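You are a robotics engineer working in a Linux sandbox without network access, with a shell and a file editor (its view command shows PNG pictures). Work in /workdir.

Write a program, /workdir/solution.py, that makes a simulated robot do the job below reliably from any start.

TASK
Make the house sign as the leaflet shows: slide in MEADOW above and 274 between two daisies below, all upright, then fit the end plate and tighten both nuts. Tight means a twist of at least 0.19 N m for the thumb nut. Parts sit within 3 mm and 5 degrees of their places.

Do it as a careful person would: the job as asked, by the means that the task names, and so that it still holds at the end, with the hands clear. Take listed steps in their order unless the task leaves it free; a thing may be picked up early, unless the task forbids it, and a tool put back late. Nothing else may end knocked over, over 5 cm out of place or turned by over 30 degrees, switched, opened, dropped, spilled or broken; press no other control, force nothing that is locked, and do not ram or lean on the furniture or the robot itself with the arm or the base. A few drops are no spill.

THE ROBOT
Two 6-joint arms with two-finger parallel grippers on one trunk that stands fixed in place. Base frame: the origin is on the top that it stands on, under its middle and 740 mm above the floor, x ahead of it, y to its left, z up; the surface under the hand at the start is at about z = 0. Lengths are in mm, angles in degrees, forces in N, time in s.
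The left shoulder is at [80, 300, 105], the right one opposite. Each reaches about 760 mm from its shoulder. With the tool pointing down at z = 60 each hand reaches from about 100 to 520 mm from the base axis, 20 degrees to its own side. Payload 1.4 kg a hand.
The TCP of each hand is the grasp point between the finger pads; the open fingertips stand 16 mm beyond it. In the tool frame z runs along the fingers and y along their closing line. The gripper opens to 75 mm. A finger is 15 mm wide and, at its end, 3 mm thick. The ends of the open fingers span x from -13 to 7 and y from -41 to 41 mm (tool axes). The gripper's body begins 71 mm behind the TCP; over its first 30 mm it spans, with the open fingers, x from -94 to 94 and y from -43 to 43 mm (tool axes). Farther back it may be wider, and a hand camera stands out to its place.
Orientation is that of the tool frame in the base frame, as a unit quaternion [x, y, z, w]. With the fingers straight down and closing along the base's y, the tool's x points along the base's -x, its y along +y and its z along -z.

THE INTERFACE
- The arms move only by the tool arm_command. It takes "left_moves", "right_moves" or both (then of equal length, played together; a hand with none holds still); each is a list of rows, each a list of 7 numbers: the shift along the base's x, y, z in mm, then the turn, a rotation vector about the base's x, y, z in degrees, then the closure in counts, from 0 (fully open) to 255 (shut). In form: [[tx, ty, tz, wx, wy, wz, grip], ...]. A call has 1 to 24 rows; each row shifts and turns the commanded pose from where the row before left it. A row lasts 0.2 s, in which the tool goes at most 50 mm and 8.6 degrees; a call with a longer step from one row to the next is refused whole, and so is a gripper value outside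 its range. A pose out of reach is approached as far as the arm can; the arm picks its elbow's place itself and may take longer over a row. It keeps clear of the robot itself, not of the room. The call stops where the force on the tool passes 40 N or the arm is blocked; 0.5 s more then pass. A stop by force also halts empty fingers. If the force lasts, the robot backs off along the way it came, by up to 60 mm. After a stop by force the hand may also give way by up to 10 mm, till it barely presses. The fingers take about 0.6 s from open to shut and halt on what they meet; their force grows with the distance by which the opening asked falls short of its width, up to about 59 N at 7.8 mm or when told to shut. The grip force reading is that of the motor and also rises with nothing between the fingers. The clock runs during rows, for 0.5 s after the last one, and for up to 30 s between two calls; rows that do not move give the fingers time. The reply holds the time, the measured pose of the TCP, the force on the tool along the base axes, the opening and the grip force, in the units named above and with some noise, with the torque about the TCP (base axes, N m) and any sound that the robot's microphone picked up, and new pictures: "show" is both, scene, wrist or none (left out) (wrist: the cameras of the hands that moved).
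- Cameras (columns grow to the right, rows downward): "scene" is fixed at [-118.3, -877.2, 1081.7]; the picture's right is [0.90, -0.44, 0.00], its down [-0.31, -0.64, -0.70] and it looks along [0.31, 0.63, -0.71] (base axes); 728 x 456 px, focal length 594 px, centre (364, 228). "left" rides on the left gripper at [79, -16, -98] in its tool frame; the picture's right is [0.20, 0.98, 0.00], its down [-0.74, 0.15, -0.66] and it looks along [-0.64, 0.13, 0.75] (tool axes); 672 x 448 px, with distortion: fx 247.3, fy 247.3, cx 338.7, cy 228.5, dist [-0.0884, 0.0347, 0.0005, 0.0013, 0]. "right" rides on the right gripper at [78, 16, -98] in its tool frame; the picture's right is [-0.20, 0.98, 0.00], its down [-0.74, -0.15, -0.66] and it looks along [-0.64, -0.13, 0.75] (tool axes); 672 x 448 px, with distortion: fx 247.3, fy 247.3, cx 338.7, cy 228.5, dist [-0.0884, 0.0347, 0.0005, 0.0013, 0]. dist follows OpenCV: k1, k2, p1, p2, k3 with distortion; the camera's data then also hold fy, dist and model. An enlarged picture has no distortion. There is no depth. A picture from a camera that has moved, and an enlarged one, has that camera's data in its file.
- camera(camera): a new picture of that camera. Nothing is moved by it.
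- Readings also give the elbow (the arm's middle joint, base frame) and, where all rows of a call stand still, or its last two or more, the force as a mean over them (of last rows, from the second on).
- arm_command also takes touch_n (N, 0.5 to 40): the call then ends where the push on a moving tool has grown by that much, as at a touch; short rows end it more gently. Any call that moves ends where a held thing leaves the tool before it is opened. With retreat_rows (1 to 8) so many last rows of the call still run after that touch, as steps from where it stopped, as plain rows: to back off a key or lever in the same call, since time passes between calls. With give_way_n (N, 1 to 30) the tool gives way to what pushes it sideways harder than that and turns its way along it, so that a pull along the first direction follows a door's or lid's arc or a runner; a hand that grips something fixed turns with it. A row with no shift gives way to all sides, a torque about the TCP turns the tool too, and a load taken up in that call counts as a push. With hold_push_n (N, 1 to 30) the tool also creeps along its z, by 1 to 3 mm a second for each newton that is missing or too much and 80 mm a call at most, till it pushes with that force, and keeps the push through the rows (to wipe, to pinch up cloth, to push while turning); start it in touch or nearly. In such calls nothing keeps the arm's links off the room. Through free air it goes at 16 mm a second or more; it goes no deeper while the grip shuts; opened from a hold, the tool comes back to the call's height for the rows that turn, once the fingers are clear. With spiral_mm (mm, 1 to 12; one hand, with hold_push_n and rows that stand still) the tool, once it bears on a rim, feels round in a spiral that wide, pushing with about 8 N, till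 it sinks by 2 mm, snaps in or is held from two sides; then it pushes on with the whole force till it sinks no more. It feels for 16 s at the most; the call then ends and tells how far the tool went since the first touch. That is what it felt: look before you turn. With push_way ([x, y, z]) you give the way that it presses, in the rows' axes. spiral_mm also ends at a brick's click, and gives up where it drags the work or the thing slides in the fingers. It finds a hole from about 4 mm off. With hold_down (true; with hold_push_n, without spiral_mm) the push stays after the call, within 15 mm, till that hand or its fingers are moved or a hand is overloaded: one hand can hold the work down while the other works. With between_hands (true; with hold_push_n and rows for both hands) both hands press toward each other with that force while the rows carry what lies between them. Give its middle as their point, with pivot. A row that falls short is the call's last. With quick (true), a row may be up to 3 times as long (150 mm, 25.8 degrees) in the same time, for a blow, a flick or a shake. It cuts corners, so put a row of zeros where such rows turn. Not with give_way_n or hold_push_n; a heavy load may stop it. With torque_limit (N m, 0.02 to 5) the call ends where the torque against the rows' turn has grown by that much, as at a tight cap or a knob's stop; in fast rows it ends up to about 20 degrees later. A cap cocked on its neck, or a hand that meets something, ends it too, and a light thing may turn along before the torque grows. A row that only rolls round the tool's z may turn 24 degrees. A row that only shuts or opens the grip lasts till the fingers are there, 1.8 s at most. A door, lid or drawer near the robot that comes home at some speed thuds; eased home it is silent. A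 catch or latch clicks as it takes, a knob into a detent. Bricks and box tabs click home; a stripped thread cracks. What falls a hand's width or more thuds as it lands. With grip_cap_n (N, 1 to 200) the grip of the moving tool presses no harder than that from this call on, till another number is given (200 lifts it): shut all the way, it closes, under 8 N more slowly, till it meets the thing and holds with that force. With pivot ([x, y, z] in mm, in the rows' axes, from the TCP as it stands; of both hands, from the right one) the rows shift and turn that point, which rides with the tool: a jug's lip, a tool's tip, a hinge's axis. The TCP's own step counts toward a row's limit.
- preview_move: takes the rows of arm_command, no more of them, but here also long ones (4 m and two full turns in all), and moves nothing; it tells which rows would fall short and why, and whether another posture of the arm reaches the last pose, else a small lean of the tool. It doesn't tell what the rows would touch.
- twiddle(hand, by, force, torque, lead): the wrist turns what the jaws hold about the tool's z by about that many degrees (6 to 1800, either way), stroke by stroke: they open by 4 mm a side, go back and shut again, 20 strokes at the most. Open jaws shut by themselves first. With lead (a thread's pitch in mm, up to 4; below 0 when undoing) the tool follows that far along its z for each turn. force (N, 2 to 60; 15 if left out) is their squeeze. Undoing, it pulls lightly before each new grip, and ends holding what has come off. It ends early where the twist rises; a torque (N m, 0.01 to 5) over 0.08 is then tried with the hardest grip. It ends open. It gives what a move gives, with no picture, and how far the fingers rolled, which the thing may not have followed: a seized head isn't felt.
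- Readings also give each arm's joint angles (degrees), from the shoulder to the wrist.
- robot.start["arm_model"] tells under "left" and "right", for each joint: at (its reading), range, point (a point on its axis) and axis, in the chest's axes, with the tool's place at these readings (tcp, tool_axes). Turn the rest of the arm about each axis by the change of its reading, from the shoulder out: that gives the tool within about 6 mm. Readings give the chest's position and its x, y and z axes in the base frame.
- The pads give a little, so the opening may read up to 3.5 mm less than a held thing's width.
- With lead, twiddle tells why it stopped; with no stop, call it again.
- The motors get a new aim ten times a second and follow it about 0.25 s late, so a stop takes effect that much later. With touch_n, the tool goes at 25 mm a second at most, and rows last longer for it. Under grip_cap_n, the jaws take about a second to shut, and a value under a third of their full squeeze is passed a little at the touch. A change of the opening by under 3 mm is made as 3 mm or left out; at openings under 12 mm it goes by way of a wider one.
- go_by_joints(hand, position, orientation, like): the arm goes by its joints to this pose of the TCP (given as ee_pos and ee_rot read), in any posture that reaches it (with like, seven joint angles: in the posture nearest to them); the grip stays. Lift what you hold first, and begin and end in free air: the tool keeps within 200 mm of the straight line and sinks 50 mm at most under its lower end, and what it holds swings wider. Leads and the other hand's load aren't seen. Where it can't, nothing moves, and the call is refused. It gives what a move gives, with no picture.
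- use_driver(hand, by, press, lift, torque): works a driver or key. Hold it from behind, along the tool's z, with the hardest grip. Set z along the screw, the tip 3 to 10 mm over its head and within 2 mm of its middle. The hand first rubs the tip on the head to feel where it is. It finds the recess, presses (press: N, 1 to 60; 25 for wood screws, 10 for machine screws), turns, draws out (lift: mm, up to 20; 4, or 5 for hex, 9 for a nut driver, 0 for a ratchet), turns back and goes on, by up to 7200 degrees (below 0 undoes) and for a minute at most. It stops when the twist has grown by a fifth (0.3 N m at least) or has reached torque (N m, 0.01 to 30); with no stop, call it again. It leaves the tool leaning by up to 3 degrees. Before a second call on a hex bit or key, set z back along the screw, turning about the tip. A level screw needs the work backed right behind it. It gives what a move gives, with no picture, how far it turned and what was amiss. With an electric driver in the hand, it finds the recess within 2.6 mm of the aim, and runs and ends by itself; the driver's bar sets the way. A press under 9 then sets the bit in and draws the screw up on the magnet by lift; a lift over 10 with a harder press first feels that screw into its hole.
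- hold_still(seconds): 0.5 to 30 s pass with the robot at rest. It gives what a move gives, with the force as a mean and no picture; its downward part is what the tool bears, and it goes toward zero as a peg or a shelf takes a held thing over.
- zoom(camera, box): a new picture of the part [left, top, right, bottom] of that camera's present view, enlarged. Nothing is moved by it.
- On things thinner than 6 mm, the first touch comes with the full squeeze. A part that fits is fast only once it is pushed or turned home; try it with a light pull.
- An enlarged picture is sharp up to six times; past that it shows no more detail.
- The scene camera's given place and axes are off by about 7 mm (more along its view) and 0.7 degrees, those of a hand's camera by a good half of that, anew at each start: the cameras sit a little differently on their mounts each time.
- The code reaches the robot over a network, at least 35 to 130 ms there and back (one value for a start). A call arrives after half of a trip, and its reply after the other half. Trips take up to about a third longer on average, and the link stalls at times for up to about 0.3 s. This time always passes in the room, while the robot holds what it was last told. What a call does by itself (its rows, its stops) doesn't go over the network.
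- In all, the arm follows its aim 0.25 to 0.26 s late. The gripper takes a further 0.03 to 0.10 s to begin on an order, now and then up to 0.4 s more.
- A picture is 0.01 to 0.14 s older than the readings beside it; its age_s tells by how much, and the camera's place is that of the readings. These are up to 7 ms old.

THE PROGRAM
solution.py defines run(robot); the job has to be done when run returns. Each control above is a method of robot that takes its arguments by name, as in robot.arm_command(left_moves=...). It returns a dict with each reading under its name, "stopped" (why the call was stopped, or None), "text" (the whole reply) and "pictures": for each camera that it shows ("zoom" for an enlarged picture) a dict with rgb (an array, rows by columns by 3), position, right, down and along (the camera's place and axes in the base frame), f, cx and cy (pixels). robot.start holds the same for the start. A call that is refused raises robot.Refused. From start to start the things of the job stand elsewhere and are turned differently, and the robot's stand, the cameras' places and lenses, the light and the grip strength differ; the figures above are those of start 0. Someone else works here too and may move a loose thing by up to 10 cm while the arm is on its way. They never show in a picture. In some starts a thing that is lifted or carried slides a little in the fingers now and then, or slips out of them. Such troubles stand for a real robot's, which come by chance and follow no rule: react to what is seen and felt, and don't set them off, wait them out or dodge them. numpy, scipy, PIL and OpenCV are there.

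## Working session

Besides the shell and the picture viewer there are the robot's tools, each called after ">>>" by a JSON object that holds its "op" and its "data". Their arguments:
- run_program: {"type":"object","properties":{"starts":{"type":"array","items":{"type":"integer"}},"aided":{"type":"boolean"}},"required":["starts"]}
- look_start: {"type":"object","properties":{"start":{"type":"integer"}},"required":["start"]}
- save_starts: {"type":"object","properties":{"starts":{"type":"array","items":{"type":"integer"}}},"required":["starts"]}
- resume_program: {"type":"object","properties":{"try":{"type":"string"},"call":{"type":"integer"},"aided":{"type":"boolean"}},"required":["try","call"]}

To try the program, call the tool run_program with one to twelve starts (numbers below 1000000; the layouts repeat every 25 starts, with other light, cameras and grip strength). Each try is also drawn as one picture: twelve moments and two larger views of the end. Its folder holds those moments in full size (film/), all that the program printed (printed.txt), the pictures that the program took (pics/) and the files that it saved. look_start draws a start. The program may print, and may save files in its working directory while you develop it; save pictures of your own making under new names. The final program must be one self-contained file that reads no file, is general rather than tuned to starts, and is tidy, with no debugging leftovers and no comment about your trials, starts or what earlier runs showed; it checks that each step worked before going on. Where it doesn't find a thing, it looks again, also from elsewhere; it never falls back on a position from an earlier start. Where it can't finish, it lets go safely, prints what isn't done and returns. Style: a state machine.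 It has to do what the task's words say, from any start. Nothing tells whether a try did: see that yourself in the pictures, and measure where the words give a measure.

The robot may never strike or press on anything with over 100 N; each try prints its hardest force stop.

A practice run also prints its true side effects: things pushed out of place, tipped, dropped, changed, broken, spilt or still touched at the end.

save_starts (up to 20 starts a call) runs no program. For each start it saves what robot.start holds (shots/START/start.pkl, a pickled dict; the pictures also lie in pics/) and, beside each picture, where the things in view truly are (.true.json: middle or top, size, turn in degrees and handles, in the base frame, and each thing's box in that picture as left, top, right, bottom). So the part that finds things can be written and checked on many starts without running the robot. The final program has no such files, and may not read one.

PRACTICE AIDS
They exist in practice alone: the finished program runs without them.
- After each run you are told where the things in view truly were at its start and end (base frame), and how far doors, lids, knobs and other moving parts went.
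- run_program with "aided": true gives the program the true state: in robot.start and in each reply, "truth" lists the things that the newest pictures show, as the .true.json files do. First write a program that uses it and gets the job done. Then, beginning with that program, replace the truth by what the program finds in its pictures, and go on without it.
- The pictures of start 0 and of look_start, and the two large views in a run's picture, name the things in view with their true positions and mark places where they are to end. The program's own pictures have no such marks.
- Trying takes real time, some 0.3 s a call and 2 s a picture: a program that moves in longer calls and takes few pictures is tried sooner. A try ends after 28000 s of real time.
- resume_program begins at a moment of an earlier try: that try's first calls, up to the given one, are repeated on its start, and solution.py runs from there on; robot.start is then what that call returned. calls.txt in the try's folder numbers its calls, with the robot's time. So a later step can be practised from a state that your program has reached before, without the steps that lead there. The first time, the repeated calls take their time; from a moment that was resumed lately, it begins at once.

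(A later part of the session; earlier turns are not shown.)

```bash
cd /workdir && cat src/e_find.py
```

```text
# ---------------------------------------------------------------- finding things in a picture

BLUE, YELLOW, RED = (-0.75, -1.1), (-0.3, 1.2), (-0.55, 1.1)
FINGER_OUTLINES = {
    -1: ([(6.6, 3.4, 12.4), (6.6, 4.5, 6.1), (6.6, 5.9, -1.5), (6.6, 7.2, -10.1), (6.6, 11.4, -21.1), (6.6, 17, -34.3)],
         [(5, 0.7, 16.1), (0.2, 1, 17.7), (-8.2, 1.8, 22.2), (-12.7, 1.8, 18.4), (-19, 2, 13), (-28, 2.4, 5.3)],
         [(6.4, 2.9, 14.4), (6.4, 2, 14.8)]),
    1: ([(6.6, 1.7, 13.2), (6.6, 2.7, 7.8), (6.6, 3.9, 1.2), (6.6, 5, -6.6), (6.6, 7.8, -16.1), (6.6, 13, -27.9)],
        [(5, -1, 14.6), (0.2, -0.8, 15.4), (-8.2, 1.1, 18.8), (-12.7, 1.4, 14.6), (-19, 1.6, 8.8), (-28, 2.5, 0.6)],
        [(6.5, -0.1, 14.4), (6.4, 1.2, 14.8)])}


def painted_face(label):
    """Brightness and warmth of a tile's face, at 2 cells a mm about its middle (rows along x)."""
    face = np.zeros((161, 161, 2), np.float32)
    face[:, round(80 + 2 * BAND_Y):], face[:, :round(80 + 2 * WAVE_Y)] = YELLOW, BLUE
    for width, *points in GLYPHS.get(label, ()):
        cells = np.round(80 + 2 * np.reshape(points, (-1, 2))[:, ::-1]).astype(np.int32)
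        cv2.polylines(face, [cells], False, RED if label == "daisy" else BLUE, round(2 * width - 1))
    if label == "daisy":
        cv2.circle(face, (83, 80), 8, YELLOW, -1)
    return cv2.GaussianBlur(face, (0, 0), 2)


def unit(patches):
    """Patches (..., samples, channels) as zero-mean unit vectors, for correlation."""
    centred = (patches - patches.mean(-2, keepdims=True)).reshape(patches.shape[:-2] + (-1,))
    return centred / (length(centred)[..., None] + 1e-6)


FACE_POINTS = grid(np.arange(-15, 15.1, 1.5), np.arange(-25.5, 25.6, 1.5), [TILE_THICK])
ON_GLYPH = np.abs(FACE_POINTS[:, 1] - 1.5) < 17
FACES = np.array([painted_face(label)[tuple((80 + 2 * FACE_POINTS[:, :2]).astype(int).T)] for label in GLYPHS])


class Plan:
    """Colours on a level grid (rows along x), and where they are seen."""

    def __init__(self, colour, seen, xs, ys):
        self.colour, self.seen, self.xs, self.ys = colour, seen, xs, ys
        self.cell = xs[1] - xs[0]
        self.layers = np.dstack([colour[..., 0] * seen, colour[..., 1] * seen, seen]).astype(np.float32)

    def without(self, mask):
        return Plan(self.colour, self.seen & ~mask, self.xs, self.ys)

    def mean(self, pattern, reach, yaw):
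        """Mean brightness and warmth, and the share that is seen, under a pattern of a thing's own x and y."""
        steps = self.cell * np.arange(-(reach // self.cell) - 1, reach // self.cell + 2)
        x, y = np.meshgrid(steps, steps, indexing="ij")
        cosine, sine = np.cos(np.radians(yaw)), np.sin(np.radians(yaw))
        kernel = pattern(cosine * x + sine * y, cosine * y - sine * x).astype(np.float32)
        bright, warm, count = cv2.split(cv2.filter2D(self.layers, -1, kernel, borderType=cv2.BORDER_CONSTANT))
        return bright / np.maximum(count, 0.5), warm / np.maximum(count, 0.5), count / kernel.sum()

    def peaks(self, scores, yaws, least, spacing, most):
        """Poses of the highest local maxima of scores (yaw, x, y)."""
        scores = np.array(scores, np.float32)
        best, size = scores.max(0), int(spacing / self.cell) * 2 + 1
        found = np.argwhere((best == cv2.dilate(best, np.ones((size, size)))) & (best > least))
        found = sorted(found, key=lambda cell: -best[tuple(cell)])[:most]
        return [flat(self.xs[i], self.ys[j], yaws[scores[:, i, j].argmax()]) for i, j in found]

    def spot(self, label):
        """Likely places of a kind of thing."""
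        return self.spot_tiles() if label in WIDTHS else self.spot_nuts() if label == "nut" else self.spot_slabs(label)

    def spot_tiles(self):
        """Tiles have a yellow band, a white middle and a blue wave."""
        scores = {}
        for yaw in range(0, 180, 15):
            top, middle, bottom = (self.mean(lambda x, y: (np.abs(x) < 16.5) & (np.abs(y - at) < half), 32, yaw)
                                   for at, half in ((24, 3.3), (0, 20), (-24, 3.3)))
            for heading, band, wave in ((yaw, top, bottom), (yaw + 180, bottom, top)):
                least = np.minimum.reduce([band[1] - middle[1] + 0.2, middle[1] - wave[1], 1.5 * (middle[0] - wave[0])])
                scores[heading] = (least + 0.15 * (band[1] - wave[1])) * (np.minimum(top[2], bottom[2]) > 0.5)
        return self.peaks(list(scores.values()), list(scores), 0.22, 12, 24)

    def spot_nuts(self):
        """Nuts are discs that are warmer in colour than all around them."""
        _, warm, share = self.mean(lambda x, y: np.hypot(x, y) < 10.5, 11, 0)
        around = [self.mean(lambda x, y: np.hypot(x - 22, y) < 5.5, 27, yaw)[1] for yaw in range(0, 360, 60)]
        return self.peaks([(warm - np.sort(around, 0)[-2]) * (share > 0.7)], [0], 0.12, 14, 14)

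    def spot_slabs(self, label):
        """The frame and the plate are rectangles that are colder in colour than their surroundings."""
        (a, b), yaws, scores = SHAPES[label].half, np.arange(0, 180, 5), []
        for yaw in yaws:
            def warmth(pattern):
                return self.mean(pattern, np.hypot(a, b) + 15, yaw)[1:]
            inside, share = warmth(lambda x, y: (np.abs(x) < a) & (np.abs(y) < b))
            sides = [warmth(lambda x, y: (np.abs(k * x - a - 8) < 6) & (np.abs(y) < b))[0] for k in (1, -1)]
            sides += [warmth(lambda x, y: (np.abs(k * y - b - 8) < 6) & (np.abs(x) < a))[0] for k in (1, -1)]
            scores.append((np.sort(sides, 0)[:3].mean(0) - inside) * (share > 0.6))
        places = self.peaks(scores, yaws, 0.1, 30, 6)
        return places if label == "plate" else places + [place @ turn(2, 180) for place in places]


def window(view, middle, reach, cell, height):
    """The plan at a height around a place, cut down to what the view shows of it; None if nothing."""
    xs, ys = (middle[k] + np.arange(-reach, reach + 0.1, cell) for k in range(2))
    colour, seen = view.plan(inv(view.camera) @ shift(z=height), xs, ys)
    seen &= np.hypot(xs[:, None] - view.camera[0, 3], ys - view.camera[1, 3]) < 2.4 * view.camera[2, 3]
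    if seen.sum() * cell ** 2 < 1000:
        return None
    rows, columns = (slice(k.min(), k.max() + 2) for k in np.nonzero(seen))
    return Plan(colour[rows, columns], seen[rows, columns], xs[rows], ys[columns])


def match_face(view, places, labels):
    """Correlation of the picture with tile faces at several places: of the whole, and of the glyph."""
    uv = view.pixels(apply(places, FACE_POINTS))
    patches = view.sample(view.blurred(0.7 * view.scale(places[0])), uv)[..., :2]
    seen = view.shows(uv).mean(0) > 0.7
    if seen.mean() < 0.5:
        return np.zeros((2, len(places), len(labels)))
    faces = FACES[[list(GLYPHS).index(label) for label in labels]]
    return np.array([unit(patches[:, part]) @ unit(faces[:, part]).T for part in (seen, seen & ON_GLYPH)])


def edge_stages(view, shape, place, *reaches):
    """Fitting stages that search so many mm, but two pixels at least."""
    return [(shape.edges, max(2.0, round(reach * view.scale(place))), None) for reach in reaches]


def fit_tile(view, expected, spread):
    """The tile near a place in the camera's frame, with the label that its face shows."""
    labels, place, ray = list(GLYPHS), expected, expected[:3, 3] + TILE_THICK * expected[:3, 2]
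    for step in (1, 0.4):
        nudges = step * grid((-3, 0, 3), (-3, 0, 3), (-7, 0, 7), (-0.06, 0, 0.06))
        places = shift(*(nudges[:, 3:] * ray).T) @ place @ flat(*nudges[:, :3].T)
        whole = match_face(view, places, labels)[0]
        at, which = np.unravel_index(whole.argmax(), whole.shape)
        place = places[at]
        if whole.max() < 0.5:
            return None
    fit = view.fit(expected, edge_stages(view, SHAPES[labels[which]], place, 3, 2, 1, 1), spread, place)
    whole, glyph = match_face(view, fit.in_camera[None], labels)[:, 0]
    second, first = np.argsort(glyph)[-2:]
    sure = whole[first] > 0.7 and glyph[first] > max(0.6, glyph[second] + 0.1) and fit.share > 0.7
    return fit.named(labels[first], sure and WIDTHS[labels[first]] == WIDTHS[labels[which]])


def fit_nut(view, place, spread):
    """A nut: first its rim against all that is less warm, then all its edges."""
    def rim(eye):
        edges = SHAPES["nut"].edges(eye)
        far_side = ((eye - edges[:, :3]) * edges[:, 6:]).sum(1) < 0
        return edges[(length(edges[:, :2]) > 6) & (far_side | (edges[:, 2] == NUT_BOSS))]
    stages = [(rim, max(2.0, round(reach * view.scale(place))), -WARMTH) for reach in (6, 3, 2)]
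    return view.fit(place, stages + edge_stages(view, SHAPES["nut"], place, 1.2, 0.8), (*spread[:5], 0.01))


def fit_loose_nut(view, place, spread):
    fit = fit_nut(view, place, spread)
    rings = np.array([circle(0, 0, NUT_HEIGHT, radius, 12)[:, :3] for radius in (1.2, 7.5)])
    hole, top = np.median(view.sample(view.colour, view.pixels(apply(fit.in_camera, rings)))[..., 0], 1)
    return fit.named("nut", fit.share > 0.7 and fit.count > 50 and top - hole > 0.12)


def fit_stud(view, place):
    """The stud whose axis is near the z axis of a place; only its place in plan is free."""
    edges = SHAPES["stud"].edges
    stages = [(edges, max(2.0, round(reach * view.scale(place))), -WARMTH) for reach in (2.5, 1.5)]
    fit = view.fit(place, stages + [(edges, 2.0, None)], (2, 2, 0.01, 0.01, 0.01, 0.01))
    return fit.named("stud", fit.share > 0.7)


def fit_slab(view, label, place, spread, thorough=False):
    """The frame or the plate: first its outline against the wood, then all its edges, if need be from other starts."""
    shape, scale = SHAPES[label], view.scale(place)
    reaches = [round(reach * scale) for reach in 1.5 * spread[0] / np.array([1, 2, 4]) if reach > max(2, 2.5 / scale)]
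    stages = edge_stages(view, shape, place, 2, 1.5, 1, 0.7)
    fit = view.fit(place, [(shape.outline, reach, WARMTH) for reach in reaches] + stages, spread)
    if fit.share < 0.95 and (fit.share > 0.45 or thorough):
        for start in view.likely_places(shape, fit.in_camera if fit.share > 0.5 else place, 10):
            fit = max(fit, view.fit(place, stages, spread, start), key=lambda fit: fit.share)
            if fit.share > 0.95:
                break
    return fit.named(label, fit.share > 0.7 and fit.count > 110)


def fit_thing(view, label, T, spread):
    """The fit of a thing that is expected near the pose T; None if the view does not bear it out."""
    place = inv(view.camera) @ T
    if label in WIDTHS:
        return fit_tile(view, place, spread)
    return fit_loose_nut(view, place, spread) if label == "nut" else fit_slab(view, label, place, spread)


def fit_outline(view, label, place, spread):
    """The fit of a thing whose identity is known."""
    if label == "nut":
        return fit_nut(view, place, spread)
    return view.fit(place, edge_stages(view, SHAPES[label], place, 4, 2, 1, 0.7), spread)


def fit_known(view, label, T, spread):
    """The fit of a thing that should be at the pose T; its edges will do where glare hides the rest."""
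    fit = fit_thing(view, label, T, spread)
    if fit:
        return fit if fit.label == label else None
    fit = fit_outline(view, label, inv(view.camera) @ T, spread)
    return fit.named(label, fit.share > 0.8 and fit.count > 40)


def fit_held(view, label, hold, mount):
    """A thing between the fingers, which may have slid along their faces; None if it is not seen."""
    closing = np.abs(hold[:3, 1]) > 0.7
    spread = (3, 3, 3, 3, 3) if label == "nut" else np.r_[np.where(closing, 0.8, 5), np.where(closing, 6, 0.8)]
    best = Fit(None, None)
    for x, z, pitch in sorted(grid((0, -7, 7), (0, 6), (0, -12, 12, -24, 24)), key=length):
        slide = shift(x, 0, z + TIP - 4) @ turn(1, pitch) @ shift(z=4 - TIP)
        fit = fit_outline(view, label, inv(mount) @ slide @ inv(hold), spread)
        best = max(best, fit, key=lambda fit: fit.share)
        if best.share > 0.87:
            break
    return best.named(label, best.share > 0.65)


def find(view, label, middle, reach, spread, base=0.0):
    """Fits of the things of a kind that lie at the height `base` around a place."""
    top, cell = (9, 2.0) if label == "nut" else (8, 3.0)
    plan = window(view, middle, reach, cell, base + top)
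    fits = [fit_thing(view, label, shift(z=base) @ place, spread) for place in (plan.spot(label) if plan else [])]
    kept = []
    for fit in sorted(filter(None, fits), key=lambda fit: -fit.count):
        if all(length(fit.in_camera[:3, 3] - other.in_camera[:3, 3]) > 20 for other in kept):
            kept.append(fit)
    return kept


def find_mount(view, side):
    """Pose of a hand camera in its tool frame, from the outline of the open fingers; None if unclear."""
    edges = []
    for finger, lines in FINGER_OUTLINES.items():
        for line, outward, step in zip(lines, (finger * Y, -finger * Y, Z), (1.2, 1.2, 0.23)):
            points = (np.array(line) + OPEN / 2 * Y) * (1, finger, 1)
            edges += [segment(a, b, outward, step) for a, b in zip(points, points[1:])]
    edges, expected = np.vstack(edges) * np.tile((1, side, 1), 3), inv(nominal_mount(side))
    nudges = grid(range(-10, 11), range(-9, 10), range(-10, 11, 2)) @ expected[:3, :3]
    normals = 2 * view.edge_normals(expected, edges[::3])[1]
    uv = view.pixels(apply(expected, edges[::3, :3] + nudges[:, None]))
    brightness = cv2.GaussianBlur(view.colour[..., 0], (0, 0), 1)
    contrast = np.clip(view.sample(brightness, uv + normals) - view.sample(brightness, uv - normals), -0.3, 0.5)
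    fit = view.fit(expected, [(lambda eye: edges, reach, BRIGHTNESS) for reach in (4, 3, 2, 2)],
                   (10, 10, 10, 0.3, 0.3, 0.3), start=expected @ shift(*nudges[contrast.mean(1).argmax()]))
    return inv(fit.in_camera) if fit.share > 0.8 else None


def hide_hand(view, mount, gap):
    for side in (1, -1):
        hull = finger_hull(side, gap)
        view.hide(apply(inv(mount), (hull[:, None] + grid((-1.5, 1.5), (-2, 2), (1,))).reshape(-1, 3)))
    view.hide(apply(inv(mount), corners(box(-90, 14, -60, 60, -100, -58))))
```

```bash
cd /workdir && cat src/f_world.py
```

```text
# ---------------------------------------------------------------- what is known of the table

SYMMETRY = {"plate": 180, "nut": 0.001}
CELL = 5.0
MAP_X, MAP_Y = np.arange(-150, 850, CELL), np.arange(-900, 900, CELL)


def motions(T):
    """The six small motions of a frame, as rows of shift, spin and a point on the spin's axis."""
    return np.c_[np.kron(np.eye(2), T[:3, :3].T), np.tile(T[:3, 3], (6, 1))]


def felt_at(T, rows):
    """The twists that such motions give to a pose, as columns."""
    shifts = rows[:, :3] + np.cross(np.radians(rows[:, 3:6]), T[:3, 3] - rows[:, 6:])
    return np.c_[shifts @ T[:3, :3], rows[:, 3:6] @ T[:3, :3]].T


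class HandEye:
    """A hand camera at the moment of one picture."""
    UNSTEADY = np.array([1, 1, 1, 0.2, 0.2, 0.2])

    def __init__(self, arm):
        self.owner, self.q, self.terms, self.known_for = arm, arm.q, arm.error_terms(arm.q), None

    def camera(self):
        arm = self.owner
        if self.known_for is not arm.error:
            links = arm.footing() @ arm.chain(self.q + (self.terms * arm.error[:18].reshape(3, 6)).sum(0))
            tool = links[-1] @ twist(arm.error[18:24])
            joints = np.tile([motions(link)[3 + axis] for link, axis in zip(links, JOINT_AXES)], (3, 1))
            joints[:, 3:6] *= self.terms.reshape(18, 1)
            self.motions = np.vstack([joints, motions(tool), motions(shift(*arm.base))])
            self.pose, self.known_for = tool @ arm.mount, arm.error
        return self.pose


class SceneEye:
    """The fixed camera, with the error of its given pose."""
    UNSTEADY = np.array([1, 1, 3, 0.05, 0.05, 0.05])
    ERROR_MEAN, ERROR_SPREAD = np.zeros(6), np.array([6, 6, 12, 0.6, 0.6, 0.6])

    def __init__(self, picture):
        axes = Rotation.from_matrix(np.c_[picture["right"], picture["down"], picture["along"]]).as_matrix()
        self.given, self.error, self.owner = pose(axes, picture["position"]), np.zeros(6), self
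        self.motions = motions(self.given)

    def camera(self):
        return self.given @ twist(self.error)


class Mark:
    """A thing at one place of rest, with the fits that show it there."""

    def __init__(self, label, T):
        self.label, self.pose, self.sightings = label, flat(T[0, 3], T[1, 3], yaw_of(T)), []

    def facing(self, T):
        """Of the poses that look alike, the one nearest to T."""
        period = SYMMETRY.get(self.label, 360)
        return self.pose @ turn(2, period * np.round((yaw_of(T) - yaw_of(self.pose)) / period))

    def matches(self, T, within):
        return apart(self.pose, T) < within and abs(wrap(yaw_of(T) - yaw_of(self.facing(T)))) < 3 + within / 4

    def add(self, fit):
        wobble = felt_at(fit.pose, motions(fit.eye.camera())) * fit.eye.UNSTEADY
        floor = np.array([0.3, 0.3, 0.3 + 0.004 * length(fit.in_camera[:3, 3]), 0.3, 0.3, 0.1])
        spread = inv(fit.information + 1e-4 * np.eye(6)) + wobble @ wobble.T + np.diag(floor ** 2)
        self.sightings = self.sightings[:20] + self.sightings[20:][-50:] + [(fit, inv(spread))]


class Perch(Mark):
    """A thing that lies on top of something or leans on it; it is of no use for the calibration."""

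    def __init__(self, label, T):
        super().__init__(label, T)
        self.pose = T

    def add(self, fit):
        self.pose = fit.pose


def calibrate(owners, marks, rounds):
    """Adjust the errors of the arms and of the scene camera, and the marks, until all sightings agree."""
    edges = np.cumsum([0] + [len(owner.error) for owner in owners])
    parts, n = {owner: slice(a, b) for owner, a, b in zip(owners, edges, edges[1:])}, edges[-1]
    stiffness = np.concatenate([owner.ERROR_SPREAD for owner in owners]) ** -2.0
    for _ in range(rounds):
        A, followers = np.diag(stiffness), []
        b = stiffness * np.concatenate([owner.ERROR_MEAN - owner.error for owner in owners])
        for mark in marks:
            N, g = np.diag(np.r_[np.zeros(n), [1e-6] * 3]), np.zeros(n + 3)
            for fit, weight in mark.sightings:
                eye, seen = fit.eye, fit.pose
                T = mark.facing(seen)
                residual, J = untwist(inv(T) @ seen), np.zeros((6, n + 3))
                J[:, parts[eye.owner]] = felt_at(T, eye.motions)
                J[:2, n:n + 2], J[5, n + 2] = -T[:2, :2].T, -1
                weighted = J.T @ weight / (1 + residual @ weight @ residual / 12)
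                N, g = N + weighted @ J, g - weighted @ residual
            K = np.linalg.solve(N[n:, n:], np.c_[N[n:, :n], g[n:]])
            A, b = A + N[:n, :n] - N[:n, n:] @ K[:, :n], b + g[:n] - N[:n, n:] @ K[:, n]
            followers.append(K)
        step = np.linalg.solve(A, b)
        for owner in owners:
            owner.error = owner.error + step[parts[owner]]
        for mark, K in zip(marks, followers):
            dx, dy, dyaw = K[:, n] - K[:, :n] @ step
            mark.pose = shift(dx, dy) @ mark.pose @ turn(2, dyaw)


def disc(radius):
    size = 2 * round(radius / CELL) + 1
    return cv2.getStructuringElement(cv2.MORPH_ELLIPSE, (size, size))


def distance_to(mask):
    return CELL * cv2.distanceTransform(np.uint8(~mask), cv2.DIST_L2, cv2.DIST_MASK_PRECISE)


def cells(points):
    """Map indices of points."""
    return tuple(np.clip(np.round((points[..., k] - axis[0]) / CELL), 0, len(axis) - 1).astype(int)
                 for k, axis in enumerate((MAP_X, MAP_Y)))


def footprint(T, half):
    local = (np.dstack(np.meshgrid(MAP_X, MAP_Y, indexing="ij")) - T[:2, 3]) @ levelled(T)[:2, :2]
    return (np.abs(local) < half).all(-1)


def mosaic(views, bare):
    """The table from above with colours counted from those of the `bare` cells, and where it is wood."""
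    looks, wood = np.zeros((2, *bare.shape), np.float32)
    total = np.zeros((*bare.shape, 3), np.float32)
    for view in views:
        colour, seen = view.plan(inv(view.camera), MAP_X, MAP_Y)
        slant = np.hypot(MAP_X[:, None] - view.camera[0, 3], MAP_Y - view.camera[1, 3]) / view.camera[2, 3]
        seen &= slant < 2.4
        if (seen & bare).sum() > 150:
            colour[..., 2] += colour[..., 1] / 2
            colour -= np.median(colour[seen & bare], 0)
            weight = seen * (1 + slant ** 2) ** -1.5
            looks += weight
            total += weight[..., None] * np.clip(colour, -0.6, 0.6)
            wood += weight * ((np.abs(colour[..., 2] - 0.05) < 0.125) & (np.abs(colour[..., 0] + 0.12) < 0.58))
    plan = Plan(total / np.maximum(looks, 1e-6)[..., None], looks > 0, MAP_X, MAP_Y)
    return plan, cv2.medianBlur(np.uint8(wood > 0.35 * looks), 3) > 0


class Room:
    """Where the table is bare, and how high all that is not part of the job may stand."""

    def __init__(self, wood, world):
        arms, marks, things = world.arms, world.marks, world.covered(14)
        chest = np.mean([arm.base for arm in arms], 0)
        feet = np.any([footprint(shift(*arm.base), (40, 110)) for arm in arms], 0)
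        stand = footprint(shift(chest[0] - 30, chest[1]), (110, 330)) | feet
        parts = cv2.connectedComponents(cv2.morphologyEx(np.uint8(wood | things), cv2.MORPH_OPEN, disc(12)))[1]
        table = np.isin(parts, parts[things]) & (parts > 0)
        _, parts, sizes, _ = cv2.connectedComponentsWithStats(np.uint8(~table & ~stand))
        tall = (parts > 0) & (sizes[parts, cv2.CC_STAT_AREA] * CELL ** 2 > 12000)
        depth = distance_to(~tall) - distance_to(tall)
        self.heights = np.maximum(np.minimum(3 * (depth + 30), 12 * (depth + 6)), 10 * (~table & ~stand))
        for place, radius, height in [((0, 0), 60, 400)] + [(arm.base, 58, 170) for arm in arms]:
            self.heights[np.hypot(MAP_X[:, None] - place[0], MAP_Y - place[1]) < radius] = height
        among = np.zeros(wood.shape, np.uint8)
        places = np.c_[cells(np.array([mark.pose[:2, 3] for mark in marks]))[::-1]]
        cv2.fillConvexPoly(among, cv2.convexHull(places.astype(np.int32)), 1)
        self.table, self.bare = table, table & ~feet & (self.heights < 1) & (distance_to(among > 0) < 45)

    def intrusion(self, points):
        """Mean depth of points (..., n, 3) under those heights."""
        return np.clip(self.heights[cells(points)] - np.maximum(points[..., 2], 0), 0, 200).mean(-1)


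# How far a pose may differ from the expected one, along and about the thing's own axes.
ROUGH, LEVEL, NEAR, ASKEW = (10, 10, 25, 3, 3, 8), (10, 10, 8, 1.5, 1.5, 5), (8, 8, 4, 1, 1, 8), (8, 8, 10, 15, 15, 8)
STEADY, IN_CHANNEL, ON_STUD = (5, 5, 2, 0.4, 0.4, 2), (8, 1.5, 0.5, 0.5, 0.5, 3), (1, 1, 5, 1, 1, 1)


class World:
    """The arms, the cameras, and the marks of all things that have been found."""

    def __init__(self, robot):
        self.robot, self.arms = robot, [Arm(robot, "left"), Arm(robot, "right")]
        self.scene = SceneEye(robot.start["pictures"]["scene"])
        self.marks, self.former, self.last_seen = [], [], {}
        self.frame_label, self.room = "frame", None
        self.lenses = {arm: View(robot.start["pictures"][arm.name], None) for arm in self.arms}

    def look(self, arm=None, box=None):
        """A new view of a hand camera or of the scene camera, whole or a box of it enlarged."""
        name = arm.name if arm else "scene"
        reply = self.robot.camera(camera=name) if box is None else self.robot.zoom(camera=name, box=box)
        picture = reply["pictures"][name if box is None else "zoom"]
        if not arm:
            return View(picture, self.scene)
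        view = View(picture, HandEye(arm))
        hide_hand(view, arm.mount, arm.gap)
        return view

    def look_around(self, arm, label, place):
        """Fits of the things of a kind around a place, on the table or on top of others."""
        is_frame = label == self.frame_label
        for x, y, reach in [(0, 0, 140 + length(SHAPES[label].half)), *grid((-60, 60), (-60, 60), [90])]:
            middle = place + (x, y)
            view = self.close_up(arm, apply(shift(*middle), corners(box(-reach, reach, -reach, reach, 0, 20))))
            for base in (0,) if is_frame else (0, 18):
                fits = find(view, label, middle, reach, LEVEL if is_frame else ASKEW, base)
                note("around", view, fits, *[f"{fit.label} {fit.pose[:3, 3]}" for fit in fits])
                yield from (fit for fit in fits if fit.label == label and fit.share > (0.82 if is_frame else 0))

    def find_mount(self, arm, wide, close):
        """Find the camera's place on the hand from views of the open fingers, and mask them anew."""
        for view in wide + close:
            view.free[:] = 1
        nominal = nominal_mount(arm.side)
        mounts = [untwist(inv(nominal) @ T) for T in (find_mount(view, arm.side) for view in wide) if T is not None]
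        if not mounts:
            raise Setback(f"the {arm.name} camera does not show its fingers")
        arm.mount, arm.error = nominal @ twist(np.median(mounts, 0)), arm.error.copy()
        for view in wide + close:
            hide_hand(view, arm.mount, OPEN)

    def close_up(self, arm, points):
        """An enlarged view that holds some points, as far as the camera sees them."""
        lens = self.lenses[arm]
        uv = np.clip(lens.pixels(apply(inv(arm.tool() @ arm.mount), points)), 0, lens.size)
        half = np.clip((np.ptp(uv, axis=0) / lens.size).max(), 0.2, 0.9) * lens.size / 2
        middle = np.clip((uv.min(0) + uv.max(0)) / 2, half, lens.size - half)
        return self.look(arm, np.round(np.r_[middle - half, middle + half]).astype(int).tolist())

    @property
    def frame(self):
        return self.all(self.frame_label)[0]

    def all(self, label):
        return sorted((mark for mark in self.marks if mark.label == label), key=lambda mark: -len(mark.sightings))

    def record(self, fit, within):
        """Add a fit to the mark that it matches, or else to a new one."""
        mark = next((mark for mark in self.all(fit.label) if mark.matches(fit.pose, within)), None)
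        if mark is None:
            mark = Mark(fit.label, fit.pose)
            self.marks.append(mark)
        mark.add(fit)
        return mark

    def record_close(self, fit):
        """Record a fit that was made from near enough to tell whether the thing lies flat on the table."""
        if fit.pose[2, 3] > 6 or tilt_of(fit.pose) > 7:
            self.marks.append(Perch(fit.label, fit.pose))
        else:
            self.record(fit, 20)

    def retire(self, mark):
        """The thing has left this place; its sightings still serve the calibration."""
        if mark in self.marks:
            self.marks.remove(mark)
            self.last_seen[mark.label] = mark.pose
            self.former += [mark] * (len(mark.sightings) > 1)

    def close_frame(self):
        """From now on the frame is known with its end plate."""
        frame = self.frame
        self.frame_label = frame.label = "closed frame"

    def calibrate(self, rounds=2):
        calibrate([*self.arms, self.scene], [mark for mark in self.marks + self.former if mark.sightings], rounds)

    def take_in_tiles(self, views):
        """Find the tiles in views, calibrating as they come, and sort the fits anew at the end."""
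        for view in views:
            for fit in find(view, "M", view.camera[:2, 3], 2.4 * view.camera[2, 3], ROUGH):
                self.record(fit, 50)
            self.calibrate()
        fits = [fit for mark in self.marks if mark.label in WIDTHS for fit, _ in mark.sightings]
        self.marks = [mark for mark in self.marks if mark.label not in WIDTHS]
        for fit in sorted(fits, key=lambda fit: length(fit.in_camera[:3, 3])):
            if all(mark.matches(fit.pose, 35) for mark in self.marks if apart(mark.pose, fit.pose) < 35):
                self.record(fit, 35)
        self.calibrate(4)

    def covered(self, margin):
        return np.any([footprint(mark.pose, SHAPES[mark.label].half + margin) for mark in self.marks], 0)

    def take_in_others(self, plan, views, label, count):
        """Mark the places on a plan that the views best bear out as a frame, a plate or a nut."""
        places = plan.without(self.covered(3)).spot(label)
        borne = [list(filter(None, (fit_thing(view, label, place, LEVEL) for view in views))) for place in places]
        borne = [fits for fits in borne if any(fit.share > 0.82 for fit in fits)]
        for fits in sorted(borne, key=lambda fits: -sum(fit.share - 0.6 for fit in fits))[:count]:
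            mark = Mark(label, max(fits, key=lambda fit: fit.count).pose)
            self.marks.append(mark)
            for fit in fits:
                if mark.matches(fit.pose, 20):
                    mark.add(fit)
        self.calibrate()

    def draw_map(self, views, labels):
        """From a mosaic of views, find the things that are no tiles, and the room."""
        tiles = [mark for mark in self.marks if mark.label in WIDTHS]
        if not tiles:
            raise Setback("no tile has been found")
        near, on = (np.any([footprint(tile.pose, reach) for tile in tiles], 0) for reach in (70, 40))
        plan, wood = mosaic(views, near & ~on)
        for label in labels:
            missing = (2 if label == "nut" else 1) - len(self.all(label))
            if missing > 0:
                self.take_in_others(plan, views, label, missing)
        self.room = Room(wood, self)


def inside(mark, T, margin):
    """Whether a pose lies over a thing's footprint."""
    return (np.abs((inv(levelled(mark.pose)) @ T)[..., :2, 3]) < SHAPES[mark.label].half + margin).all(-1)
```

```bash
cd /workdir && cat src/g_plan.py src/h_work.py
```

```text
# ---------------------------------------------------------------- planning

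TRAVEL = 54.0
LEANS = (-30, -15, 0, 15, 30, 41)
REGRASP = 3.0
PAD = np.array([0, 0, 12.0])
NUT_GAP, NUT_TIPS, ARC_STEP = 39.0, RAIL_TOP + PLATE_THICK + 4, 7.5
HAND_BULK = np.vstack([grid((-94, -55, -15, 14), (-43, 0, 43), (-71,)), grid((-94, -44, 6), (-43, 43), (-110,)),
                       grid((55, 97), (-32, 32), (-80, -118)), grid((-84, -4), (-40, 40), (-165, -225))])


def hand_points(gap):
    return np.vstack([finger_hull(1, gap), finger_hull(-1, gap), HAND_BULK])


def hover(T):
    """The pose raised so that it can be carried over all the parts."""
    return shift(z=max(TRAVEL - T[2, 3], 28)) @ T


class Step:
    """One part of the job: where it is laid in the frame, and where it ends."""

    def __init__(self, label, laid, final=None, last=False):
        self.label, self.laid, self.final, self.last = label, laid, laid if final is None else final, last

    def __str__(self):
        return {"plate": "the end plate", "nut": "a thumb nut"}.get(self.label, f"the {self.label} tile")

    def on_track(self, T):
        """Whether a pose in the frame lies on the way from where the thing is laid to where it ends."""
        nearest = np.clip(T[:3, 3], *np.sort([self.laid[:3, 3], self.final[:3, 3]], 0))
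        turned = wrap(yaw_of(T), SYMMETRY.get(self.label, 360))
        return (np.abs(T[:3, 3] - nearest) < (9, 5, 6)).all() and abs(turned) < 8


def leaflet_steps():
    steps = []
    for y, row in ((CHANNEL_Y, "MEADOW"), (-CHANNEL_Y, ("daisy", "2", "7", "4", "daisy"))):
        for k, label in enumerate(row):
            final = shift(WIDTHS[label] * (k + 0.5) - CHANNEL_END, y, FLOOR)
            steps.append(Step(label, shift(BAY_X, y, FLOOR), final, k == len(row) - 1))
    steps.append(Step("plate", shift(STUD_X, 0, RAIL_TOP)))
    return steps + [Step("nut", shift(STUD_X, y, STUD_TOP), shift(STUD_X, y, RAIL_TOP + PLATE_THICK))
                    for y in (STUD_Y, -STUD_Y)]


class Grip:
    """A way for one arm to hold a thing: `hold` is the tool's pose in the thing's frame."""

    def __init__(self, arm, label, side, lean):
        self.arm, self.label, self.lean = arm, label, lean
        across = side % 180 == 90
        self.width = {"nut": 2 * NUT_RADIUS, "plate": 14.0}.get(label) or (WIDTHS[label] if across else TILE_LENGTH)
        self.gap = min(self.width + 16, OPEN)
        self.hold = upright(side, lean) @ shift(*-PAD)
        self.hold[2, 3] += {"nut": 4.5, "plate": PLATE_THICK + 2.5}.get(label, 2.0) - self.tips()
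        self.fits_frame = lean == 0 if label == "nut" else across and -15 <= lean <= 30
        self.cost = 0.6 * (lean / 30) ** 2 + 0.5 * (lean < -15)

    def tips(self):
        """Height of the fingertips over the thing's underside."""
        return apply(self.hold, finger_hull(1, self.width))[:, 2].min()

    def holds(self):
        """Whether the shut fingers stand as far apart as the thing is wide."""
        return -5 < self.arm.gap - self.width < 2


def grips(arms, label):
    sides = {"nut": range(0, 360, 30), "plate": (90, 270)}.get(label, range(0, 360, 90))
    return [Grip(arm, label, side, lean) for arm in arms for side in sides for lean in LEANS]


class Planner:
    """Chooses grips, places to put a thing down for a new grip, views, and ways through the air."""

    def __init__(self, world):
        self.world, self.shunned, self.parks = world, [], {}

    def effort(self, arm, tools, gap, lift=TRAVEL):
        """How awkward it is to work at tool poses and `lift` mm over them; infinite out of reach."""
        q = arm.solve(np.stack([tools, shift(z=lift) @ tools]))
        slack = np.minimum(q - JOINT_LOW, JOINT_HIGH - q).min(0)
        cost = 2 * (np.clip(1 - slack / (10, 10, 12, 4, 10, 12), 0, None) ** 2).sum(-1) + 0.3 * (q[0, ..., 5] / 116) ** 2
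        cost += 0.05 * np.clip(-q[..., 1].min(0) - 10, 0, None)
        cost += 0.3 * self.world.room.intrusion(apply(tools, hand_points(gap)))
        other = next(other for other in self.world.arms if other is not arm)
        parked = np.linspace(other.base, other.tool(self.parks[other])[:3, 3], 5)[:, :2]
        cost += 0.04 * np.clip(240 - length(tools[..., None, :2, 3] - parked).min(-1), 0, None)
        for who, T in self.shunned:
            alike = (apart(tools, T) < 45) & (np.abs(tools - T)[..., :3, :3].max((-1, -2)) < 0.2)
            cost += 4 * alike * (who is arm)
        return np.where(np.isnan(cost), np.inf, cost)

    def crowding(self, tool, gap, mark):
        """How deep the hand would reach into the other things, with a margin."""
        points, depth = apply(tool, hand_points(gap)), 0
        for other in self.world.marks:
            if other is not mark:
                local, boxes = apply(inv(other.pose), points)[:, None], SHAPES[other.label].boxes
                within = np.minimum(local - boxes[:, 0] + (4, 4, 99), boxes[:, 1] - local + (4, 4, 0)).min(2)
                depth += max(within.max(), 0)
        return depth

    # -- taking and laying

    def spots(self, label, own):
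        """Poses on the bare table where a thing can be put down with room for the fingers."""
        radius = length(SHAPES[label].half) + 18
        places = shift(*grid(np.arange(100, 700, 25), np.arange(-700, 701, 25)).T)
        free = distance_to(~self.world.room.bare)[cells(places[:, :2, 3])] > radius
        for mark in self.world.marks:
            free &= ~inside(mark, places, radius) | (mark is own)
        kept = []
        for place in places[free]:
            if all(apart(place, other) > 60 for other in kept):
                kept.append(place)
        return (np.reshape(kept, (-1, 1, 4, 4)) @ turn(2, np.arange(0, SYMMETRY.get(label, 360), 30))).reshape(-1, 4, 4)

    def at_frame(self, grip, places):
        """Effort of working with a grip at poses in the frame; over a nut the camera should face the frame."""
        tools = places @ grip.hold
        cost = self.effort(grip.arm, self.world.frame.pose @ tools, grip.width, 35) + grip.cost
        if grip.label == "nut":
            cost += (length((tools @ shift(-60))[..., :2, 3] - (100, 0)) / 80) ** 2
        return cost if grip.fits_frame else cost + np.inf

    def laying(self, step, grip):
        """Effort of laying the thing in the frame with a grip, and the best pose for it there."""
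        turns = {"nut": np.arange(0, 360, 30), "plate": (0, 180)}.get(step.label, (0,))
        places = step.laid @ turn(2, np.array(turns))
        cost = self.at_frame(grip, places)
        return cost.min(), places[cost.argmin()]

    def relays(self, step, choices, direct, own):
        """Places for a new grip, the effort that remains from each, and that which remains with each grip."""
        spots = self.spots(step.label, own)
        table = np.array([self.effort(grip.arm, spots @ grip.hold, grip.gap) + grip.cost + 2 * (grip.lean > 30)
                          for grip in choices])
        onward = direct
        for _ in range(3):
            rest = REGRASP + (table + onward[:, None]).min(0)
            onward = np.minimum(direct, (table + rest).min(1, initial=np.inf))
        return spots, rest, onward

    def choose_grip(self, step, mark):
        """The best grip on a thing where it lies, and the whole effort of the step with it."""
        choices = grips(self.world.arms, step.label)
        lift = hover(mark.pose)[2, 3] - mark.pose[2, 3]
        taking = np.array([self.effort(grip.arm, mark.pose @ grip.hold, grip.gap, lift) + grip.cost for grip in choices])
        for k in np.flatnonzero(np.isfinite(taking)):
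            taking[k] += 0.8 * self.crowding(mark.pose @ choices[k].hold, choices[k].gap, mark)
        onward = np.array([self.laying(step, grip)[0] for grip in choices])
        if (taking + onward).min() > taking.min() + onward.min() + REGRASP:
            onward = self.relays(step, choices, onward, mark)[2]
        return choices[(taking + onward).argmin()], (taking + onward).min()

    def choose_place(self, step, grip):
        """Where to take a held thing: (True, pose in the frame) or (False, pose on the table)."""
        choices = grips(self.world.arms, step.label)
        direct = np.array([self.laying(step, choice)[0] for choice in choices])
        cost, place = self.laying(step, grip)
        if cost < direct.min() + REGRASP:
            return True, place
        spots, rest, _ = self.relays(step, choices, direct, None)
        here = self.effort(grip.arm, spots @ grip.hold, grip.gap) + grip.cost + apart(spots, grip.arm.tool()) / 600
        total = here + np.minimum(rest, 1000)
        if not np.isfinite(min(cost, total.min(initial=np.inf))):
            raise Setback(f"there is no place to take {step} to")
        return (True, place) if cost <= total.min(initial=np.inf) else (False, spots[total.argmin()])

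    # -- working on a thing in the frame

    def handler(self, label, *places):
        """The grip for looking at a thing at poses in the frame, and for pushing or turning it there."""
        foot = self.world.frame.pose @ shift(*places[0][:2, 3])
        arcs = {arm: len(self.arc(arm, foot)) if label == "nut" else 99 for arm in self.world.arms}

        def cost(grip):
            change = np.abs(grip.arm.solve(self.world.frame.pose @ places[0] @ grip.hold) - grip.arm.q).max()
            return self.at_frame(grip, np.array(places)).max() + np.nan_to_num(change) / 150 + 60 / (arcs[grip.arm] + 1)
        return min((grip for grip in grips(self.world.arms, label) if grip.fits_frame), key=cost)

    def arc(self, arm, foot):
        """The longest clockwise run of tool poses in which the fingers stand around the nut on a stud."""
        tools = shift(*foot[:3, 3]) @ upright(-np.arange(0, 720, ARC_STEP)) @ shift(z=-TIP - NUT_TIPS)
        cost = self.effort(arm, tools, NUT_GAP, 0) + self.world.room.intrusion(apply(tools, hand_points(NUT_GAP)))
        runs = itertools.groupby(range(len(tools)), key=lambda k: cost[k] < cost.min() + 2.5)
        return tools[max((list(run) for free, run in runs if free), key=len, default=[])]

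    # -- searching and travelling

    def vantages(self, near):
        """Arms, tool poses and the places they look at: a given place from several sides, then all the table."""
        places = grid(np.arange(60, 850, 140), np.arange(-840, 841, 140))
        places = places[distance_to(self.world.room.table)[cells(places)] < 30]
        places = sorted(places, key=lambda place: length(place - near))
        yaws, leans = grid(range(0, 360, 30), (0, 20, 40)).T
        used = collections.defaultdict(float)
        for place in [near] * 2 + places[:6] + [near] + places[6:] + places:
            tools = shift(*place) @ upright(yaws, leans) @ shift(18, 0, -110)
            costs = np.array([self.effort(arm, tools, OPEN, 0) + leans / 40 + used[tuple(place)] for arm in self.world.arms])
            which, best = np.unravel_index(costs.argmin(), costs.shape)
            used[tuple(place)] += 3 * (np.abs(wrap(yaws - yaws[best])) < 80)
            if costs.min() < 10:
                yield self.world.arms[which], tools[best], place

    def way(self, arm, goal, load):
        """A path to a posture that keeps the hand and its load off the table and away from tall things."""
        points, ends = np.vstack([hand_points(arm.gap), load]), np.array([arm.q, goal])
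        tools = arm.tool(ends)
        lows = apply(tools, points)[..., 2].min(1)
        outward = np.c_[np.cos(np.radians(ends[:, 0])), np.sin(np.radians(ends[:, 0]))]
        radii = ((tools[:, :2, 3] - arm.base[:2]) * outward).sum(1)
        routes = [[]] + [arm.solve(shift(*(outward * (radius - radii)[:, None]).T) @ tools) for radius in (200, 280, 360)]
        best = np.inf, None
        for route in routes:
            path = arm.sweep([q for q in route if not np.isnan(q).any()] + [goal])
            trace = arm.tool(path)
            sag = np.clip(min(*lows, TRAVEL) - apply(trace, points)[..., 2].min(1), 0, None)
            raised = arm.solve(shift(z=sag) @ trace)
            path = np.where(np.isnan(raised), path, raised)
            swept = apply(arm.tool(path), points)
            cost = (self.world.room.intrusion(swept).sum() if self.world.room else 0) + 0.15 * len(path)
            cost += np.clip(min(*lows, TRAVEL) - 6 - swept[..., 2].min(1), 0, None).sum()
            best = min(best, (cost, path), key=lambda pair: pair[0])
        return best[1]


# ---------------------------------------------------------------- moves and measurements that the states share

LOOKOUT = np.array([0, 5, 78, 86, 0, 0.0])
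HAND_BOXES = ([0, 0, 360, 240], [312, 0, 672, 240])
LOOSE, HELD, LAID = range(3)


def lookout(arm, azimuth, roll=0):
    """A high posture; its azimuth and roll count away from the other arm."""
    return LOOKOUT + arm.side * np.array([azimuth, 0, 0, 0, 0, roll])


class Worker:
    """The robot at one step of the job, whose thing lies LOOSE, is HELD, or has been LAID in the frame.

    `seen` is the frame's pose as the working arm last saw it, and `rest` the laid thing's pose in the frame."""

    def __init__(self, robot):
        self.robot, self.world = robot, World(robot)
        self.planner = Planner(self.world)
        self.steps, self.done, self.stage = leaflet_steps(), [], LOOSE
        self.grip = self.aim = self.seen = self.rest = None
        self.misses = 0

    @property
    def step(self):
        return self.steps[0]

    @property
    def arm(self):
        return self.grip.arm

    def load(self, arm):
        """Corners of what an arm holds, in its tool frame."""
        holds = self.stage == HELD and arm is self.arm
        return apply(inv(self.grip.hold), SHAPES[self.grip.label].hull()) if holds else np.zeros((0, 3))

    def lose(self, T):
        """The step's thing has to be sought, first around a pose."""
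        self.stage, self.world.last_seen[self.step.label] = LOOSE, T

    # -- moving

    def go(self, arm, posture):
        arm.regain_step()
        if not len(self.load(arm)) and arm.closure:
            arm.want_gap(OPEN)
        elif np.abs(posture - arm.q).max() < 1.5:
            return
        arm.follow(self.planner.way(arm, posture, self.load(arm)))

    def travel(self, arm, tool):
        """Park the other arm and take this one to a pose in free air; an empty hand opens on its way."""
        self.aim = None
        for other in self.world.arms:
            if other is not arm:
                self.go(other, self.planner.parks[other])
        self.aim, posture = (arm, tool), arm.solve(tool)
        if np.isnan(posture).any():
            raise Blocked(f"a pose is beyond the {arm.name} arm's reach")
        self.go(arm, posture)

    def rise(self, arm):
        """Straight up, until the fingertips and their load are clear of all the parts."""
        tool = arm.tool()
        lift = TRAVEL - apply(tool, np.vstack([hand_points(arm.gap), self.load(arm)]))[:, 2].min()
        path = arm.solve(shift(z=np.linspace(0, lift, 6)[1:]) @ tool)
        if lift > 3 and not np.isnan(path).all():
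            arm.follow(path[~np.isnan(path[:, 0])], free=False)

    def lower(self, tool, pace):
        """Straight down to a pose, unless something is in the way; the height that is left."""
        arm = self.arm
        for height in np.arange(0, max(arm.miss(tool)[0][2] - 4, 1), 18)[::-1]:
            arm.follow(arm.straight(shift(z=height) @ tool, pace), free=False)
            if arm.miss(tool)[0][2] > height + 5:
                break
        note("lowered", *arm.miss(tool), arm.reply[arm.name + "_wrist_force"])
        return arm.miss(tool)[0][2]

    def release(self, stage, by=9):
        self.arm.set_gap(self.grip.width + by)
        self.stage = stage
        self.rise(self.arm)

    def thread_on(self, place):
        """Lower the held thing from a pose on the studs' tips until it has slid onto them, feeling round if it catches."""
        arm, tool = self.arm, place @ self.grip.hold
        arm.settle(shift(z=3) @ tool, within=0.6)
        note("over", *arm.miss(shift(z=3) @ tool))
        for radius in (0, 2, 3.5):
            if radius:
                angles = np.radians(np.linspace(0, 720, 23))
                reach, sway = radius * np.sin(angles / 4) ** 0.3, 8 if self.grip.label == "nut" else 1.2
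                path = arm.solve(place @ shift(reach * np.cos(angles), reach * np.sin(angles), -4)
                                 @ turn(2, sway * np.sin(1.5 * angles)) @ self.grip.hold)
                arm.follow(np.vstack([arm.q, path[~np.isnan(path[:, 0])]]), free=False)
            if self.lower(shift(z=-8) @ tool, pace=2) < 5:
                return
        raise Setback(f"{self.step} does not go onto the studs")

    # -- looking

    def scan(self, arm, postures):
        """Whole and enlarged views from postures."""
        wide, close = [], []
        for posture in postures:
            self.go(arm, posture)
            wide.append(self.world.look(arm))
            close += [self.world.look(arm, part) for part in HAND_BOXES]
        self.go(arm, self.planner.parks[arm])
        return wide, close

    def close_up(self, T, margin):
        """An enlarged view of the step's thing at a pose."""
        return self.world.close_up(self.arm, apply(T, SHAPES[self.step.label].hull(margin)))

    def measure_hold(self):
        """Find how the thing now sits in the fingers; the view of it and of what lies below, or None."""
        grip, arm = self.grip, self.arm
        view = self.close_up(arm.tool() @ inv(grip.hold), 30 if grip.label == "nut" else 15)
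        fit = fit_held(view, grip.label, grip.hold, arm.mount)
        note("hold", view, [fit], fit and untwist(grip.hold @ arm.mount @ fit.in_camera))
        if fit:
            grip.hold = inv(arm.mount @ fit.in_camera)
            grip.fits_frame &= grip.tips() > -0.5 and abs(tilt_of(grip.hold) - 180 + abs(grip.lean)) < 12
            return view

    def measure_frame(self, T):
        """Look at the frame's open end, leaving out the step's thing at the pose T and the nuts that are on."""
        world, frame = self.world, self.world.frame
        view = world.close_up(self.arm, apply(frame.pose, corners(box(40, 170, -90, 90, 0, 45))))
        others = [frame.pose @ step.final for step in self.done if step.label == "nut"]
        view = view.without([apply(place, SHAPES[self.step.label].hull(3)) for place in [T, *others]])
        fit = fit_slab(view, frame.label, inv(view.camera) @ frame.pose, STEADY, thorough=True)
        note("frame", view, [fit], fit and untwist(inv(frame.pose @ shift(131)) @ fit.pose @ shift(131)))
        if not fit or not frame.matches(fit.pose, 8):
            world.retire(frame)
        if not fit:
            raise Blocked("the frame is not seen where it was")
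        self.seen = fit.pose
        world.record(fit, 8)
        world.calibrate(1)

    def line_up(self):
        """Measure the held thing and the frame below it from one pose; the view of the thing."""
        view = self.measure_hold()
        if not view or not self.grip.fits_frame:
            self.grip.fits_frame = False
            raise (Setback if view else Blocked)(f"{self.step} does not sit well in the hand")
        self.measure_frame(self.arm.tool() @ inv(self.grip.hold))
        return view

    def inspect(self, spread, *work):
        """Measure how the thing lies in the frame, with a hand that can also get to the poses `work`."""
        label = self.step.label
        self.grip = self.planner.handler(label, levelled(self.rest), *work)
        self.travel(self.arm, hover(self.world.frame.pose @ levelled(self.rest)) @ self.grip.hold)
        self.measure_frame(self.world.frame.pose @ self.rest)
        view = self.close_up(self.seen @ self.rest, 18)
        if spread is IN_CHANNEL:
            view = view.without(apply(self.seen, corners(box(-106, 106, a - 1, b + 1, LIP_TOP - 3.5, LIP_TOP))) for a, b in LIPS)
        fit = fit_known(view, label, self.seen @ self.rest, spread)
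        note("inspect", view, [fit], fit and untwist(inv(self.seen) @ fit.pose), self.arm.name, self.grip.lean)
        if not fit:
            self.misses += 1
            if self.misses % 2 == 0:
                self.lose(self.seen @ self.rest)
            raise Blocked(f"{self.step} is not seen in the frame")
        self.rest, self.misses = inv(self.seen) @ fit.pose, 0
```

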